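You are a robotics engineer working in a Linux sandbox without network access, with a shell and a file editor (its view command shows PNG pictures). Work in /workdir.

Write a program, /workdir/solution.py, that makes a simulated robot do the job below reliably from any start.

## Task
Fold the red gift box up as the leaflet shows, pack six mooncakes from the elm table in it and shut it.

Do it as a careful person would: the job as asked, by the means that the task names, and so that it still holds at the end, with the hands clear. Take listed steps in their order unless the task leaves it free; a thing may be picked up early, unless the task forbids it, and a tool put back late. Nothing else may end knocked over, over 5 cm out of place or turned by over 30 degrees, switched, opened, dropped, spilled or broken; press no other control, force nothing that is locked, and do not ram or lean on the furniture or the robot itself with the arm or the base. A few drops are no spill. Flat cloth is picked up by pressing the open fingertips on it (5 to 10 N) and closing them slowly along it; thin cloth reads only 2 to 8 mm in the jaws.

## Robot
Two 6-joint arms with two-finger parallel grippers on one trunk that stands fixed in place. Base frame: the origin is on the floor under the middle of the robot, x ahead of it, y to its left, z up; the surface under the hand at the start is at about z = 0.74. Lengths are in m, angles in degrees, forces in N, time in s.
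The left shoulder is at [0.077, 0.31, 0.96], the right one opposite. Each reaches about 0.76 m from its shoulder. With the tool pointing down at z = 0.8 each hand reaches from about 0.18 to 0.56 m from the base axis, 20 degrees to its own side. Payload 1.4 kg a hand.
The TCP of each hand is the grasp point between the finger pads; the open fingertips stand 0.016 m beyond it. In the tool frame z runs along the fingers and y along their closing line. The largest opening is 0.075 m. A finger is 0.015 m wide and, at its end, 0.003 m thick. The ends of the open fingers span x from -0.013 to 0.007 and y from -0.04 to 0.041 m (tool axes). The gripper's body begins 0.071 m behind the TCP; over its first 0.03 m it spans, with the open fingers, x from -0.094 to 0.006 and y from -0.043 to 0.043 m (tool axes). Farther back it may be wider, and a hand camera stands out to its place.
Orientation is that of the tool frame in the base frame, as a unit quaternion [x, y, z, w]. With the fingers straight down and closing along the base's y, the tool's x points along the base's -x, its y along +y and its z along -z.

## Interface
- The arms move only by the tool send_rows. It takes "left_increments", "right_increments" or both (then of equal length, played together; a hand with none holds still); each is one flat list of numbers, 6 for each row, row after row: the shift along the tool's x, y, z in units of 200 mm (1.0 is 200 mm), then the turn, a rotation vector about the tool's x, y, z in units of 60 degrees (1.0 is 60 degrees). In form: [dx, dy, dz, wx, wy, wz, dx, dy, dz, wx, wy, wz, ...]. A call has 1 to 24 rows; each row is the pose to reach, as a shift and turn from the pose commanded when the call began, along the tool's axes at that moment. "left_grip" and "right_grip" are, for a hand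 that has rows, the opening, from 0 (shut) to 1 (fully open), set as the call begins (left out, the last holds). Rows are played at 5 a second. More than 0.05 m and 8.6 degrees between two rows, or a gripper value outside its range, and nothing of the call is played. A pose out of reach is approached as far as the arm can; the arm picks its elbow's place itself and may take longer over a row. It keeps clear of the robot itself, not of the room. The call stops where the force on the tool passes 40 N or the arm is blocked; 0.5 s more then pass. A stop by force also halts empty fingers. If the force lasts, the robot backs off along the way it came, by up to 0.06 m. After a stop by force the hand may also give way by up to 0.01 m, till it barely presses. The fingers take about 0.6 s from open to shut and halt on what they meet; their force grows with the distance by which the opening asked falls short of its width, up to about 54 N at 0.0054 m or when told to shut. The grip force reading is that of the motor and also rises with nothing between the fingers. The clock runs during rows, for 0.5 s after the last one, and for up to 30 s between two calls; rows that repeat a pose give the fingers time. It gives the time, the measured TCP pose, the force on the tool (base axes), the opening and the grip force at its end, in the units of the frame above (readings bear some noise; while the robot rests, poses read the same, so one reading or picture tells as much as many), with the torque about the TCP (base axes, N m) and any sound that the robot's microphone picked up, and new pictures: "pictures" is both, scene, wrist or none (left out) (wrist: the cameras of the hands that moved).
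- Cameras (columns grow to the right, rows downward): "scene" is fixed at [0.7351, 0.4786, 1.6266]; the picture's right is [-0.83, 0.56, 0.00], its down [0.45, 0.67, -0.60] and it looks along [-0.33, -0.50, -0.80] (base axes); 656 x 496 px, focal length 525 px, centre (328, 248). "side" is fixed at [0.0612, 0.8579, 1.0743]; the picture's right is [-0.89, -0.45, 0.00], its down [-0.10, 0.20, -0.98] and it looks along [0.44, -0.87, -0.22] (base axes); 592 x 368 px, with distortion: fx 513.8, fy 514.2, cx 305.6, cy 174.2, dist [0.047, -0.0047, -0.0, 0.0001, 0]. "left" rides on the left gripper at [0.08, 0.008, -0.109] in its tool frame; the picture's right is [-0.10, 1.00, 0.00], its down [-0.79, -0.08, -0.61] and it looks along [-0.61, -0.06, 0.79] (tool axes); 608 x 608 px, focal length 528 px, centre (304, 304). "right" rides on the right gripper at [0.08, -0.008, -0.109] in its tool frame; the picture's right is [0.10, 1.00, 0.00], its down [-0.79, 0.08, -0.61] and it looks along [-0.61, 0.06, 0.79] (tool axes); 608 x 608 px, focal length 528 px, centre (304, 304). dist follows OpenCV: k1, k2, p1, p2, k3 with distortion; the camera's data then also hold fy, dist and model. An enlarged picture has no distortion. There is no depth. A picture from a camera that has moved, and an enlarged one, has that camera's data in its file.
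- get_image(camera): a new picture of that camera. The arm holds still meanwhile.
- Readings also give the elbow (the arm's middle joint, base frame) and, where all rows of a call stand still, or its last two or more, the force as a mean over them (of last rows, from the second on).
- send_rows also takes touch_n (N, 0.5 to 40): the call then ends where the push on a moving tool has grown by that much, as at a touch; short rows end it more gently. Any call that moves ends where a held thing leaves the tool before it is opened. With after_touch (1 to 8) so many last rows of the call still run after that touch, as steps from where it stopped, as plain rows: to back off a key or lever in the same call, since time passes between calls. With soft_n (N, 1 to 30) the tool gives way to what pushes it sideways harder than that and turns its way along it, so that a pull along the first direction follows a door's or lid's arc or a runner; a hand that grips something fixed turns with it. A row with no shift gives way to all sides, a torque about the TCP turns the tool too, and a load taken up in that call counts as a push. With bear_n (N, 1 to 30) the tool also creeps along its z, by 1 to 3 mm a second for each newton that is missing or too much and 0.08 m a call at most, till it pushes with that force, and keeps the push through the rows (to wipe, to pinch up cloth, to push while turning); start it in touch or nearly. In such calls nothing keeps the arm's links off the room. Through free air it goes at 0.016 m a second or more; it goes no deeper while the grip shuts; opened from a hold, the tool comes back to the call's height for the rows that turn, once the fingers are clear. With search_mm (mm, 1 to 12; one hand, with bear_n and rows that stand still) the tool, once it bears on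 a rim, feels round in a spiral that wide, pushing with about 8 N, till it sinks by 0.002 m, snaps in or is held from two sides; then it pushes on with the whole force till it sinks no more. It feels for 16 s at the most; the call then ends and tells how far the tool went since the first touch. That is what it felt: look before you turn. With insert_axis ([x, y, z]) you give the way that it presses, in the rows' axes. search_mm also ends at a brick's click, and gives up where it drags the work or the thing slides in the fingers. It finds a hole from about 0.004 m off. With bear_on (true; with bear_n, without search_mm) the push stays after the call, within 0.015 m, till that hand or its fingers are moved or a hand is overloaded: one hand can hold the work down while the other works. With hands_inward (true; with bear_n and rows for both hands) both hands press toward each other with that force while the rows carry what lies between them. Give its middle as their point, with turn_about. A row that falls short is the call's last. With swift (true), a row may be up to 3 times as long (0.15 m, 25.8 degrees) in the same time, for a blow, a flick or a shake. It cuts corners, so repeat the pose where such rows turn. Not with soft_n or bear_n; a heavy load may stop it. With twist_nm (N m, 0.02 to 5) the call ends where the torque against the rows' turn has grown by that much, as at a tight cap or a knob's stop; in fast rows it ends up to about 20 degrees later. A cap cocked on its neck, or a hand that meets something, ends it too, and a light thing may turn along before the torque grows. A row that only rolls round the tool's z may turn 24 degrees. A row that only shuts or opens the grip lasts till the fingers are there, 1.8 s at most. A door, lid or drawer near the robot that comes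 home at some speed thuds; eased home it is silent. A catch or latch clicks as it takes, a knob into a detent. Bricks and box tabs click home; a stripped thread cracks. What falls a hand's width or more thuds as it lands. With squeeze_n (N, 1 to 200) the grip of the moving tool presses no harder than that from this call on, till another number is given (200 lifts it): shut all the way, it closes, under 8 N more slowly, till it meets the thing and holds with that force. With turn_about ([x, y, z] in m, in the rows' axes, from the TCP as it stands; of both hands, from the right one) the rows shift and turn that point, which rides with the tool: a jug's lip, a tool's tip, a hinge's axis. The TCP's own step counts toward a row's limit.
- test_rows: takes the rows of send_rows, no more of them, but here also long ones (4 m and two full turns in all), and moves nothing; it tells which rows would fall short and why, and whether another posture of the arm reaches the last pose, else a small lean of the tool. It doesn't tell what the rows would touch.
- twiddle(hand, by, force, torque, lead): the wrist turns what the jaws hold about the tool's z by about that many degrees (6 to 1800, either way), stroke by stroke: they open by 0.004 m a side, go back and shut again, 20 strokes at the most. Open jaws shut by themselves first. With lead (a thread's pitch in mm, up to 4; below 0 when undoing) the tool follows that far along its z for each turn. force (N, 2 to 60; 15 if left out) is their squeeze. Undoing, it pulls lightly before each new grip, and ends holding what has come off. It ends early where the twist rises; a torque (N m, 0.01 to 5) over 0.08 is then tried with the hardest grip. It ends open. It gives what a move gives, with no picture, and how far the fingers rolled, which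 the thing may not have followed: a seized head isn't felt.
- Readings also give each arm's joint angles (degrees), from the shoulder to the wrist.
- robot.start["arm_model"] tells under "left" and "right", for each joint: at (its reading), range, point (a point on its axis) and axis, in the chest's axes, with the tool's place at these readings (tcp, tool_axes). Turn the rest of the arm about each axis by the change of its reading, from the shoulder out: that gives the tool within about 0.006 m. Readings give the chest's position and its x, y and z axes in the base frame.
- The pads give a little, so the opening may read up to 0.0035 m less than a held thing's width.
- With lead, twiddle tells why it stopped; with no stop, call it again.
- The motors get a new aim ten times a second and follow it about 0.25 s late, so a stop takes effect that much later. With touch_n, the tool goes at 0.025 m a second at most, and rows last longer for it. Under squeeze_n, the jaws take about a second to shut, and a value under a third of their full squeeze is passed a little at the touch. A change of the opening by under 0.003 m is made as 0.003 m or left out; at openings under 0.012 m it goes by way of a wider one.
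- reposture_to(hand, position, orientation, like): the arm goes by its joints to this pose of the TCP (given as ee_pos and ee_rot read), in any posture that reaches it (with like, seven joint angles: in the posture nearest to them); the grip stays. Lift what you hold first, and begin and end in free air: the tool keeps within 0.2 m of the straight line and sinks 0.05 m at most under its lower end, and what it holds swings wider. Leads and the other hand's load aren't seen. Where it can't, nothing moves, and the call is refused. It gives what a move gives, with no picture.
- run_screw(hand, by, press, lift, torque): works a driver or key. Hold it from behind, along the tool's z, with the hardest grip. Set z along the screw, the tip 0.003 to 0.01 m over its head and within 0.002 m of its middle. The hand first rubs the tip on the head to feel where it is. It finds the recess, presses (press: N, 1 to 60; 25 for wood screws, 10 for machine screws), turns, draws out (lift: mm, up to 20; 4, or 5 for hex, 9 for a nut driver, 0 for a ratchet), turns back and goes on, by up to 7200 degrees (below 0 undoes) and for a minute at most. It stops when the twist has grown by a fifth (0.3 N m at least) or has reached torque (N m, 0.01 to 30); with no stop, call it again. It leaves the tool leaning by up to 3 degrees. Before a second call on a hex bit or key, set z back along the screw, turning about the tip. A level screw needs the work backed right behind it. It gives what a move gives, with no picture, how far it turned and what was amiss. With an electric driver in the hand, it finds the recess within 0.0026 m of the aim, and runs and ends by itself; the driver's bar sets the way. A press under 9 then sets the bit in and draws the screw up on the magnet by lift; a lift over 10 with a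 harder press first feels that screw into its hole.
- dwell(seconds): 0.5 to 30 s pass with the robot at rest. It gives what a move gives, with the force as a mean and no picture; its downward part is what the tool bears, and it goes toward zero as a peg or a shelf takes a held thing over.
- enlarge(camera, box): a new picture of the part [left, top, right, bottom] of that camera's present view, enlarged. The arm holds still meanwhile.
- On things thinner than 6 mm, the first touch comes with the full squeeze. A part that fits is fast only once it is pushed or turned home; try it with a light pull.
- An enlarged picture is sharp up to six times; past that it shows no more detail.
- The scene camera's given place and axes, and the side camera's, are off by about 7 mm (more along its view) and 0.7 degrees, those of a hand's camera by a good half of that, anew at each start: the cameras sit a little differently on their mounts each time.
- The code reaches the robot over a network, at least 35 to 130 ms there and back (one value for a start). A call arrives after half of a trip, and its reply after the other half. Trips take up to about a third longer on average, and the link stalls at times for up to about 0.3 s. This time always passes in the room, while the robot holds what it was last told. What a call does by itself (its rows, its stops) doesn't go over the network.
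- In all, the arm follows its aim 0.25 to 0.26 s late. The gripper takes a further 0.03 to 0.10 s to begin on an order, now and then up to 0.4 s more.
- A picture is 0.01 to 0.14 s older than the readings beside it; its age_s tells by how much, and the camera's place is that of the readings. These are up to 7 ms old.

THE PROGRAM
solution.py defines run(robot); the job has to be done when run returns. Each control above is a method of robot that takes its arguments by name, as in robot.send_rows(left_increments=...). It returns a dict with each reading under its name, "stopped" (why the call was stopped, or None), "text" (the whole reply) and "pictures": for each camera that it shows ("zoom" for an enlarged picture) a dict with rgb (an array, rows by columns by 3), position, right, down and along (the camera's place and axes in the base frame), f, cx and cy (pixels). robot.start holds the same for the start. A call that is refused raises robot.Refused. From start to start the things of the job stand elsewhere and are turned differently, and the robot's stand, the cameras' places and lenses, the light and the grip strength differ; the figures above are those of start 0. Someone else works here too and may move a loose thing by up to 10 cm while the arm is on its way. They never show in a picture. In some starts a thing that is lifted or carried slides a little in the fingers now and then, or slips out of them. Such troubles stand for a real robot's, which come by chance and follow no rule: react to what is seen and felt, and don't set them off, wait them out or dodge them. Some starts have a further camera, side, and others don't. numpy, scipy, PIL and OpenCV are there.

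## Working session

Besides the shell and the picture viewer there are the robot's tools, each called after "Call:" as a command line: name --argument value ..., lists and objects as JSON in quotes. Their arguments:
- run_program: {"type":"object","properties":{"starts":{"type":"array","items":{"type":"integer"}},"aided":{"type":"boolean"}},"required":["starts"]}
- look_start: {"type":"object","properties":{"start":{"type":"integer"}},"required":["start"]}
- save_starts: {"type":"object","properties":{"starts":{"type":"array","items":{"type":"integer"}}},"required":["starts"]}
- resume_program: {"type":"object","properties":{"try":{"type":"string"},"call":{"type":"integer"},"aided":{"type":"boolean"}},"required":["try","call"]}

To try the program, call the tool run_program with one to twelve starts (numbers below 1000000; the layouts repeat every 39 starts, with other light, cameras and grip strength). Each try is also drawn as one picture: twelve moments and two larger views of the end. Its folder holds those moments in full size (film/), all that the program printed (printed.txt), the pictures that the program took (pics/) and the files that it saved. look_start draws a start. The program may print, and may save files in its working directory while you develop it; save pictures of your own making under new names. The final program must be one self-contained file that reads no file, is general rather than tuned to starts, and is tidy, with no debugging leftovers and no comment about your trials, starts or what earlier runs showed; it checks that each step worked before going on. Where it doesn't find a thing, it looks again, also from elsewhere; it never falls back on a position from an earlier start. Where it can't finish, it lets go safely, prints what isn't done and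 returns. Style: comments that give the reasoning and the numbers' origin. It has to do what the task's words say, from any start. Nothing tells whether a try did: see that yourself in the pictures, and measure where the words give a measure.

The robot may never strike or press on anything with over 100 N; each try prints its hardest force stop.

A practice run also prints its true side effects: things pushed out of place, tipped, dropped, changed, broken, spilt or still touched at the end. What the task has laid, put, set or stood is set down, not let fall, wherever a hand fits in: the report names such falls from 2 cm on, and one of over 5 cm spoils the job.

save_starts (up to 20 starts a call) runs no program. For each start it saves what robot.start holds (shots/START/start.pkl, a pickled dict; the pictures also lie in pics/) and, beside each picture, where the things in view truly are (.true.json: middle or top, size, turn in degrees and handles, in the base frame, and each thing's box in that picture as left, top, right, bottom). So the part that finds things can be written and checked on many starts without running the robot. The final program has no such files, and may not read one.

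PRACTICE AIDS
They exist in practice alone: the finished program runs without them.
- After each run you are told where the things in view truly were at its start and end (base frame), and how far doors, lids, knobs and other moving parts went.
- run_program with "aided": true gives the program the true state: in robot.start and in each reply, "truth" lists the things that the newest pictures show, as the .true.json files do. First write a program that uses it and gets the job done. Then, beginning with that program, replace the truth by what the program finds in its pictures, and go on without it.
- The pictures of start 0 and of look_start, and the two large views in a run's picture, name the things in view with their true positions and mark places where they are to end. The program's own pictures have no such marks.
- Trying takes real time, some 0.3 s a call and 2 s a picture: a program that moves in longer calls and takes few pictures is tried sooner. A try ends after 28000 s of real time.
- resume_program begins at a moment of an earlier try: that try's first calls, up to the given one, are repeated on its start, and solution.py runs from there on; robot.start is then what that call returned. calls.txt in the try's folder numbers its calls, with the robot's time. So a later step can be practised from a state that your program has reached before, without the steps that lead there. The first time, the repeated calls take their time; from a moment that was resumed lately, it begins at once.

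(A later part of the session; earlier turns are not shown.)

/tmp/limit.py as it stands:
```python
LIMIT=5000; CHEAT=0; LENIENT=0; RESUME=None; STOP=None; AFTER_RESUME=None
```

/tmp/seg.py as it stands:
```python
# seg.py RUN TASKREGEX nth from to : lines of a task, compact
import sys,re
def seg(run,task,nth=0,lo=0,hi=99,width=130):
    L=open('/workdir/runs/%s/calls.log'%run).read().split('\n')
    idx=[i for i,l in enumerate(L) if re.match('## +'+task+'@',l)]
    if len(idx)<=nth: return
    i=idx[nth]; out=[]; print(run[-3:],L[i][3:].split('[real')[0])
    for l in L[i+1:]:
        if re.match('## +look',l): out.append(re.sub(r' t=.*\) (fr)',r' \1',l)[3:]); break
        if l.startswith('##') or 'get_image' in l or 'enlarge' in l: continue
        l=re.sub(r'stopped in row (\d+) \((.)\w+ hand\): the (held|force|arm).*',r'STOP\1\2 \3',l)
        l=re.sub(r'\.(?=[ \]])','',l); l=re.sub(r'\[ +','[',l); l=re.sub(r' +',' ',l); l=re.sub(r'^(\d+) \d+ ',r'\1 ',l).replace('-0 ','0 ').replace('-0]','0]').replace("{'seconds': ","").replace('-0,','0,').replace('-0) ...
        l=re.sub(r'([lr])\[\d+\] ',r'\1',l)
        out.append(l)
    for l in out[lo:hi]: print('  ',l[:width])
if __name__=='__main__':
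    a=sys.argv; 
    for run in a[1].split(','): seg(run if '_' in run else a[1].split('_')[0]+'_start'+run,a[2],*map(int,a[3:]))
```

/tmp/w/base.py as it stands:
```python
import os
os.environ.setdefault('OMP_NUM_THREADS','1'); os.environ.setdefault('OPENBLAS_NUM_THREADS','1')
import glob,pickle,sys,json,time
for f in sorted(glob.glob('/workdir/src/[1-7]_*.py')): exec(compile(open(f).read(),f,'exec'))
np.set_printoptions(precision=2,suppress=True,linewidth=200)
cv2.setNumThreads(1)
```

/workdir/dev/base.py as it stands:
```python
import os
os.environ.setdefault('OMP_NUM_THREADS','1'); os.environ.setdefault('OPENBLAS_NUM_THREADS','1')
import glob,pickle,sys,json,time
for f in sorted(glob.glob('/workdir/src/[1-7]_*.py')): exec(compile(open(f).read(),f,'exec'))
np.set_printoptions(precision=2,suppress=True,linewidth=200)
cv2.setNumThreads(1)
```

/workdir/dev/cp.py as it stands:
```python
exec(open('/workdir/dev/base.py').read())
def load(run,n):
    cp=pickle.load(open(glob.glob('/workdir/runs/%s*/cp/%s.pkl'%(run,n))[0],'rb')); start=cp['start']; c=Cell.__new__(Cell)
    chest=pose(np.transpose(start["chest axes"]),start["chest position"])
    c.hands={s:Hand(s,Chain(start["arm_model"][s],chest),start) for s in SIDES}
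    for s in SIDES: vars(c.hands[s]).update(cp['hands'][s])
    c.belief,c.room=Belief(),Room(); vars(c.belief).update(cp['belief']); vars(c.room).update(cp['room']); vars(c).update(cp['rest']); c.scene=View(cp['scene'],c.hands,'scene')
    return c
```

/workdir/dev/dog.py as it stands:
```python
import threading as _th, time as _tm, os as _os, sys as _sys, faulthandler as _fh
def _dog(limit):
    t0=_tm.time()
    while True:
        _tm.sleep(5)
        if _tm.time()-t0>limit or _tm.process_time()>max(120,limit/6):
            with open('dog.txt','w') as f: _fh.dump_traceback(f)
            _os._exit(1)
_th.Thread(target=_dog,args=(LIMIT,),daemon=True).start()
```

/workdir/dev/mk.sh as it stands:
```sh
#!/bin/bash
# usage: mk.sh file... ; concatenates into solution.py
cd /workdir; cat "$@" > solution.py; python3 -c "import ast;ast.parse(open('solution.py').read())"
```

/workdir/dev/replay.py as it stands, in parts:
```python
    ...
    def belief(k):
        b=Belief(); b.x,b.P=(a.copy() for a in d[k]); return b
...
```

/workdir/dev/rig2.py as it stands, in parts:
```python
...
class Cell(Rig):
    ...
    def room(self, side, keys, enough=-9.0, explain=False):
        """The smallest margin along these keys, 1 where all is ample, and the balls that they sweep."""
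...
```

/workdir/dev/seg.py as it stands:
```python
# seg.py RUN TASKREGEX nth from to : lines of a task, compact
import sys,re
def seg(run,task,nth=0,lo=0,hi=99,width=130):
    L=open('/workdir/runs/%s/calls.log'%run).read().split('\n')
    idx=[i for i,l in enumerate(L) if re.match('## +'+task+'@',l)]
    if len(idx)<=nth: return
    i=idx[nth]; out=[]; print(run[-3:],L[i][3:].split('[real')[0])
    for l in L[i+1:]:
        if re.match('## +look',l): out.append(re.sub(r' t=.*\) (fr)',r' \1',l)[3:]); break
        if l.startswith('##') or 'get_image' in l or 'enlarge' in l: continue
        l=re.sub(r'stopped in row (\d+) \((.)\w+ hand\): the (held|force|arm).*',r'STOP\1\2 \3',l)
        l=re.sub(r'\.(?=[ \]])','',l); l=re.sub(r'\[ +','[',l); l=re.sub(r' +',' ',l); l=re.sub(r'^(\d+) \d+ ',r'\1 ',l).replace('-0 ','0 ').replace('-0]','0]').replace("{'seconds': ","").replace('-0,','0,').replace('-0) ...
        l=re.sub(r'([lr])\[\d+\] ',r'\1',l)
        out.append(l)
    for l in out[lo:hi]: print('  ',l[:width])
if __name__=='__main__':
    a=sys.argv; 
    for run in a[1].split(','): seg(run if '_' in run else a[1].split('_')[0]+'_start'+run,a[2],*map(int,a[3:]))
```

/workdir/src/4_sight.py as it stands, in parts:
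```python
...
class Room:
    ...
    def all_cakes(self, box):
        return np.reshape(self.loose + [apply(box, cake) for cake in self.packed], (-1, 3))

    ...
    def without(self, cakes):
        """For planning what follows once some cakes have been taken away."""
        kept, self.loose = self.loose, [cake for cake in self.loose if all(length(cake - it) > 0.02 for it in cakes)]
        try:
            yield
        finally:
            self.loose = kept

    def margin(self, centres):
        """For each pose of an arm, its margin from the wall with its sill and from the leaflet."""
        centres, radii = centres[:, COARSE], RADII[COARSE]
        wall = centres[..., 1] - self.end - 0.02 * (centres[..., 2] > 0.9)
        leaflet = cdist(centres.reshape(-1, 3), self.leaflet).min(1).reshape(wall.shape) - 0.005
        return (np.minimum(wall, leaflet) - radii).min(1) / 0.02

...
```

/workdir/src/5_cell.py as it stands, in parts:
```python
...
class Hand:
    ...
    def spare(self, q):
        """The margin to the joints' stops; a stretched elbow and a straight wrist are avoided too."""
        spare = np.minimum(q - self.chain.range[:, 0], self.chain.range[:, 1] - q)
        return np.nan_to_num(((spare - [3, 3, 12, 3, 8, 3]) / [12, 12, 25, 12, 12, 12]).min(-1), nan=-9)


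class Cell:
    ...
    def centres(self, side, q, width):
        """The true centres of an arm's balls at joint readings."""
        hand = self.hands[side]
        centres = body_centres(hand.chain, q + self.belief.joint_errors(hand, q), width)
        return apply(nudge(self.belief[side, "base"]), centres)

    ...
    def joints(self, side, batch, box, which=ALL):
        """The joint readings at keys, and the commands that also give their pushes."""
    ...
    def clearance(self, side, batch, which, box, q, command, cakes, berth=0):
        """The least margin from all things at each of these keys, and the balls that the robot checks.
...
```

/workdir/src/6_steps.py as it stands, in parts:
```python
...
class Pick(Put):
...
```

```bash
cd /workdir; sed -n '/^c5@/,$p' runs/107_start129/out.txt | cut -c1-210 | head -14;  python3 dev/seg.py 107_start129 c6 0 0 8 170; python3 dev/seg.py 107_start129 c6 1 0 8 170; cat > /tmp/m8.py <<'E'
exec(open('/workdir/dev/cp.py').read())
import re
for run in ('107_start125','107_start129'):
    out=open('/workdir/runs/%s/out.txt'%run).read(); n=int(re.findall(r'look@(\d+)[^\n]*cakes 1\+5',out)[0]); c=load(run,n); cake=c.room.loose[0]
    print(run,n,cake,'end',c.room.end,'leaf',c.room.leaflet.min(0),c.room.leaflet.max(0))
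    p=Pick(c,cake); hows,batch,index,fit,costs,bulk=p.drafts; h=c.hands['right']; box=c.belief.box
    q,cmd=c.joints('right',batch,box)
    with c.room.without([cake]):
      for k,how in enumerate(hows):
        if how[0]>=40 and np.isfinite(q[index[k]]).all() and h.spare(q[index[k]]).min()>-1.5:
            cl=c.clearance('right',batch,index[k],box,q[index[k]],cmd[index[k]],c.room.all_cakes(box))[0]
            print('  ',how,'spare',h.spare(q[index[k]]).round(2),'clear',cl.round(2),'room',c.room.margin(c.centres('right',q[index[k]],batch.width[index[k]])).round(2),q[index[k][-1]].round())
E
python3 /tmp/m8.py
```

```text
c5@453 0.76 right (18, 120) (18, 225) [ 426. -290.]->[388.  95.] [real 1120 cpu 65]
  look@467 t=923 v3 0.8s B(0.450,0.120,171) fr89 ri82 in96 ba24 li7 fl72 sN89 sF89 feN90 feF90 beN88 beF87 wN88 wF90 | err(11,10,-0.8)   cakes 2+5
c6@467 0.02 right (46, 195) (46, 180) [ 735. -210.]->[396. 151.] [real 1154 cpu 70]
   call 471 stopped in row 4 (right hand): the held thing left the tool; the commanded pose is now the measured one  
  TROUBLE@472 the right jaws don't hold what they should in ['do:2508', 'pinch:1242', 'check_grip:1247']
  look@478 t=946 v3 0.7s B(0.450,0.120,171) fr89 ri82 in96 ba24 li7 fl72 sN89 sF89 feN90 feF90 beN88 beF87 wN88 wF90 | err(11,10,-0.8)   cakes 2+5
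c6@478 -0.03 right (50, 195) (50, 180) [ 747. -196.]->[396. 152.] [real 1176 cpu 74]
  TROUBLE@482 the right jaws don't hold what they should in ['do:2508', 'pinch:1242', 'check_grip:1247']
  look@488 t=970 v3 0.8s B(0.450,0.120,171) fr89 ri82 in96 ba24 li7 fl72 sN89 sF89 feN90 feF90 beN88 beF87 wN88 wF90 | err(11,10,-0.8)   cakes 2+5
  look@491 t=970 v3 0.7s B(0.450,0.120,171) fr89 ri82 in96 ba24 li7 fl72 sN89 sF89 feN90 feF90 beN88 beF87 wN88 wF90 | err(11,9,-0.8)   cakes 2+5
  look@494 t=970 v3 0.7s B(0.450,0.120,171) fr89 ri82 in96 ba24 li7 fl72 sN89 sF89 feN90 feF90 beN88 beF87 wN88 wF90 | err(11,9,-0.8)   cakes 2+5
  look@497 t=970 v3 0.7s B(0.450,0.120,171) fr89 ri82 in96 ba24 li7 fl72 sN89 sF89 feN90 feF90 beN88 beF87 wN88 wF90 | err(11,9,-0.8)   cakes 2+5
  look@500 t=970 v3 0.7s B(0.450,0.120,171) fr89 ri82 in96 ba24 li7 fl72 sN89 sF89 feN90 feF90 beN88 beF87 wN88 wF90 | err(10,9,-0.8)   cakes 2+5
  look@503 t=970 v3 0.7s B(0.450,0.121,171) fr89 ri82 in96 ba24 li7 fl72 sN89 sF89 feN90 feF90 beN88 beF87 wN88 wF90 | err(10,9,-0.8)   cakes 2+5
129 c6@467 0.02 right (46, 195) (46, 180) [ 735. -210.]->[396. 151.] 
   468 r[-294 287 83] w67.9 F[1 0 0] B(-10,-10,1) 
   470 r[-348 279 47] w67.9 F[10 3 12] B(-10,-10,1) 
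   471 r[-324 287 -17] w31.6 F[1 -1 1] B(-10,-10,1) STOP4r held
   472 r[-345 281 25] w0.0 F[8 3 5] B(-10,-10,1) 
   473 r[-338 282 10] w24.0 F[-2 0 0] B(-10,-10,1) 
   474 r[-297 294 56] w24.0 F[-7 -1 -1] B(-10,-10,1) 
   475 r[80 316 240] w75.0 F[0 1 1] B(-10,-10,1) 
     look@478 fr89 ri82 in96 ba24 li7 fl72 sN89 sF89 feN90 feF90 beN88 beF87 wN88 wF90 | err(11,10,-0.8)   cakes 2+5
129 c6@478 -0.03 right (50, 195) (50, 180) [ 747. -196.]->[396. 152.] 
   479 r[-300 272 83] w67.9 F[0 1 0] B(-10,-10,1) 
   481 r[-362 261 59] w67.9 F[7 2 9] B(-10,-10,1) 
   482 r[-352 266 16] w31.9 F[7 2 3] B(-10,-10,1) 
   483 r[-336 271 -21] w40.0 F[0 1 -3] B(-10,-10,1) 
   484 r[-310 278 54] w40.0 F[-5 -2 0] B(-10,-10,1) 
   485 r[83 313 241] w75.0 F[-1 0 2] B(-10,-10,1) 
     look@488 fr89 ri82 in96 ba24 li7 fl72 sN89 sF89 feN90 feF90 beN88 beF87 wN88 wF90 | err(11,10,-0.8)   cakes 2+5
107_start125 478 [ 0.75 -0.25  0.77] end -0.43 leaf [ 0.7  -0.14  0.74] [0.79 0.27 0.88]Traceback (most recent call last):
  File "/tmp/m8.py", line 4, in <module>
    out=open('/workdir/runs/%s/out.txt'%run).read(); n=int(re.findall(r'look@(\d+)[^\n]*cakes 1\+5',out)[0]); c=load(run,n); cake=c.room.loose[0]
                                                           ~~~~~~~~~~~~~~~~~~~~~~~~~~~~~~~~~~~~~~~~~~~~~^^^
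IndexError: list index out of range
```

```bash
cd /workdir; wc -l src/*.py; ls; cat dev/b.sh
```

```text
   189 src/1_math.py
   114 src/2_carton.py
    81 src/3_body.py
   614 src/4_sight.py
   550 src/5_cell.py
  1002 src/6_steps.py
    94 src/7_main.py
  2644 total
dev
pics
runs
shots
solution.py
src
start0
view
#!/bin/bash
# dev build: b.sh LIMIT [python assignments...]   e.g. b.sh 3000 'CHEAT=1' 'RESUME="/workdir/runs/x/cp/50.pkl"' 'STOP=lambda s,d:d.steps>=2'
cd /workdir; { echo "LIMIT=$1; CHEAT=0; LENIENT=0; RESUME=None; STOP=None; AFTER_RESUME=None"; shift; for a in "$@"; do echo "$a"; done; } > /tmp/limit.py
dev/mk.sh src/[1-7]_*.py /tmp/limit.py dev/dog.py dev/harness.py
```

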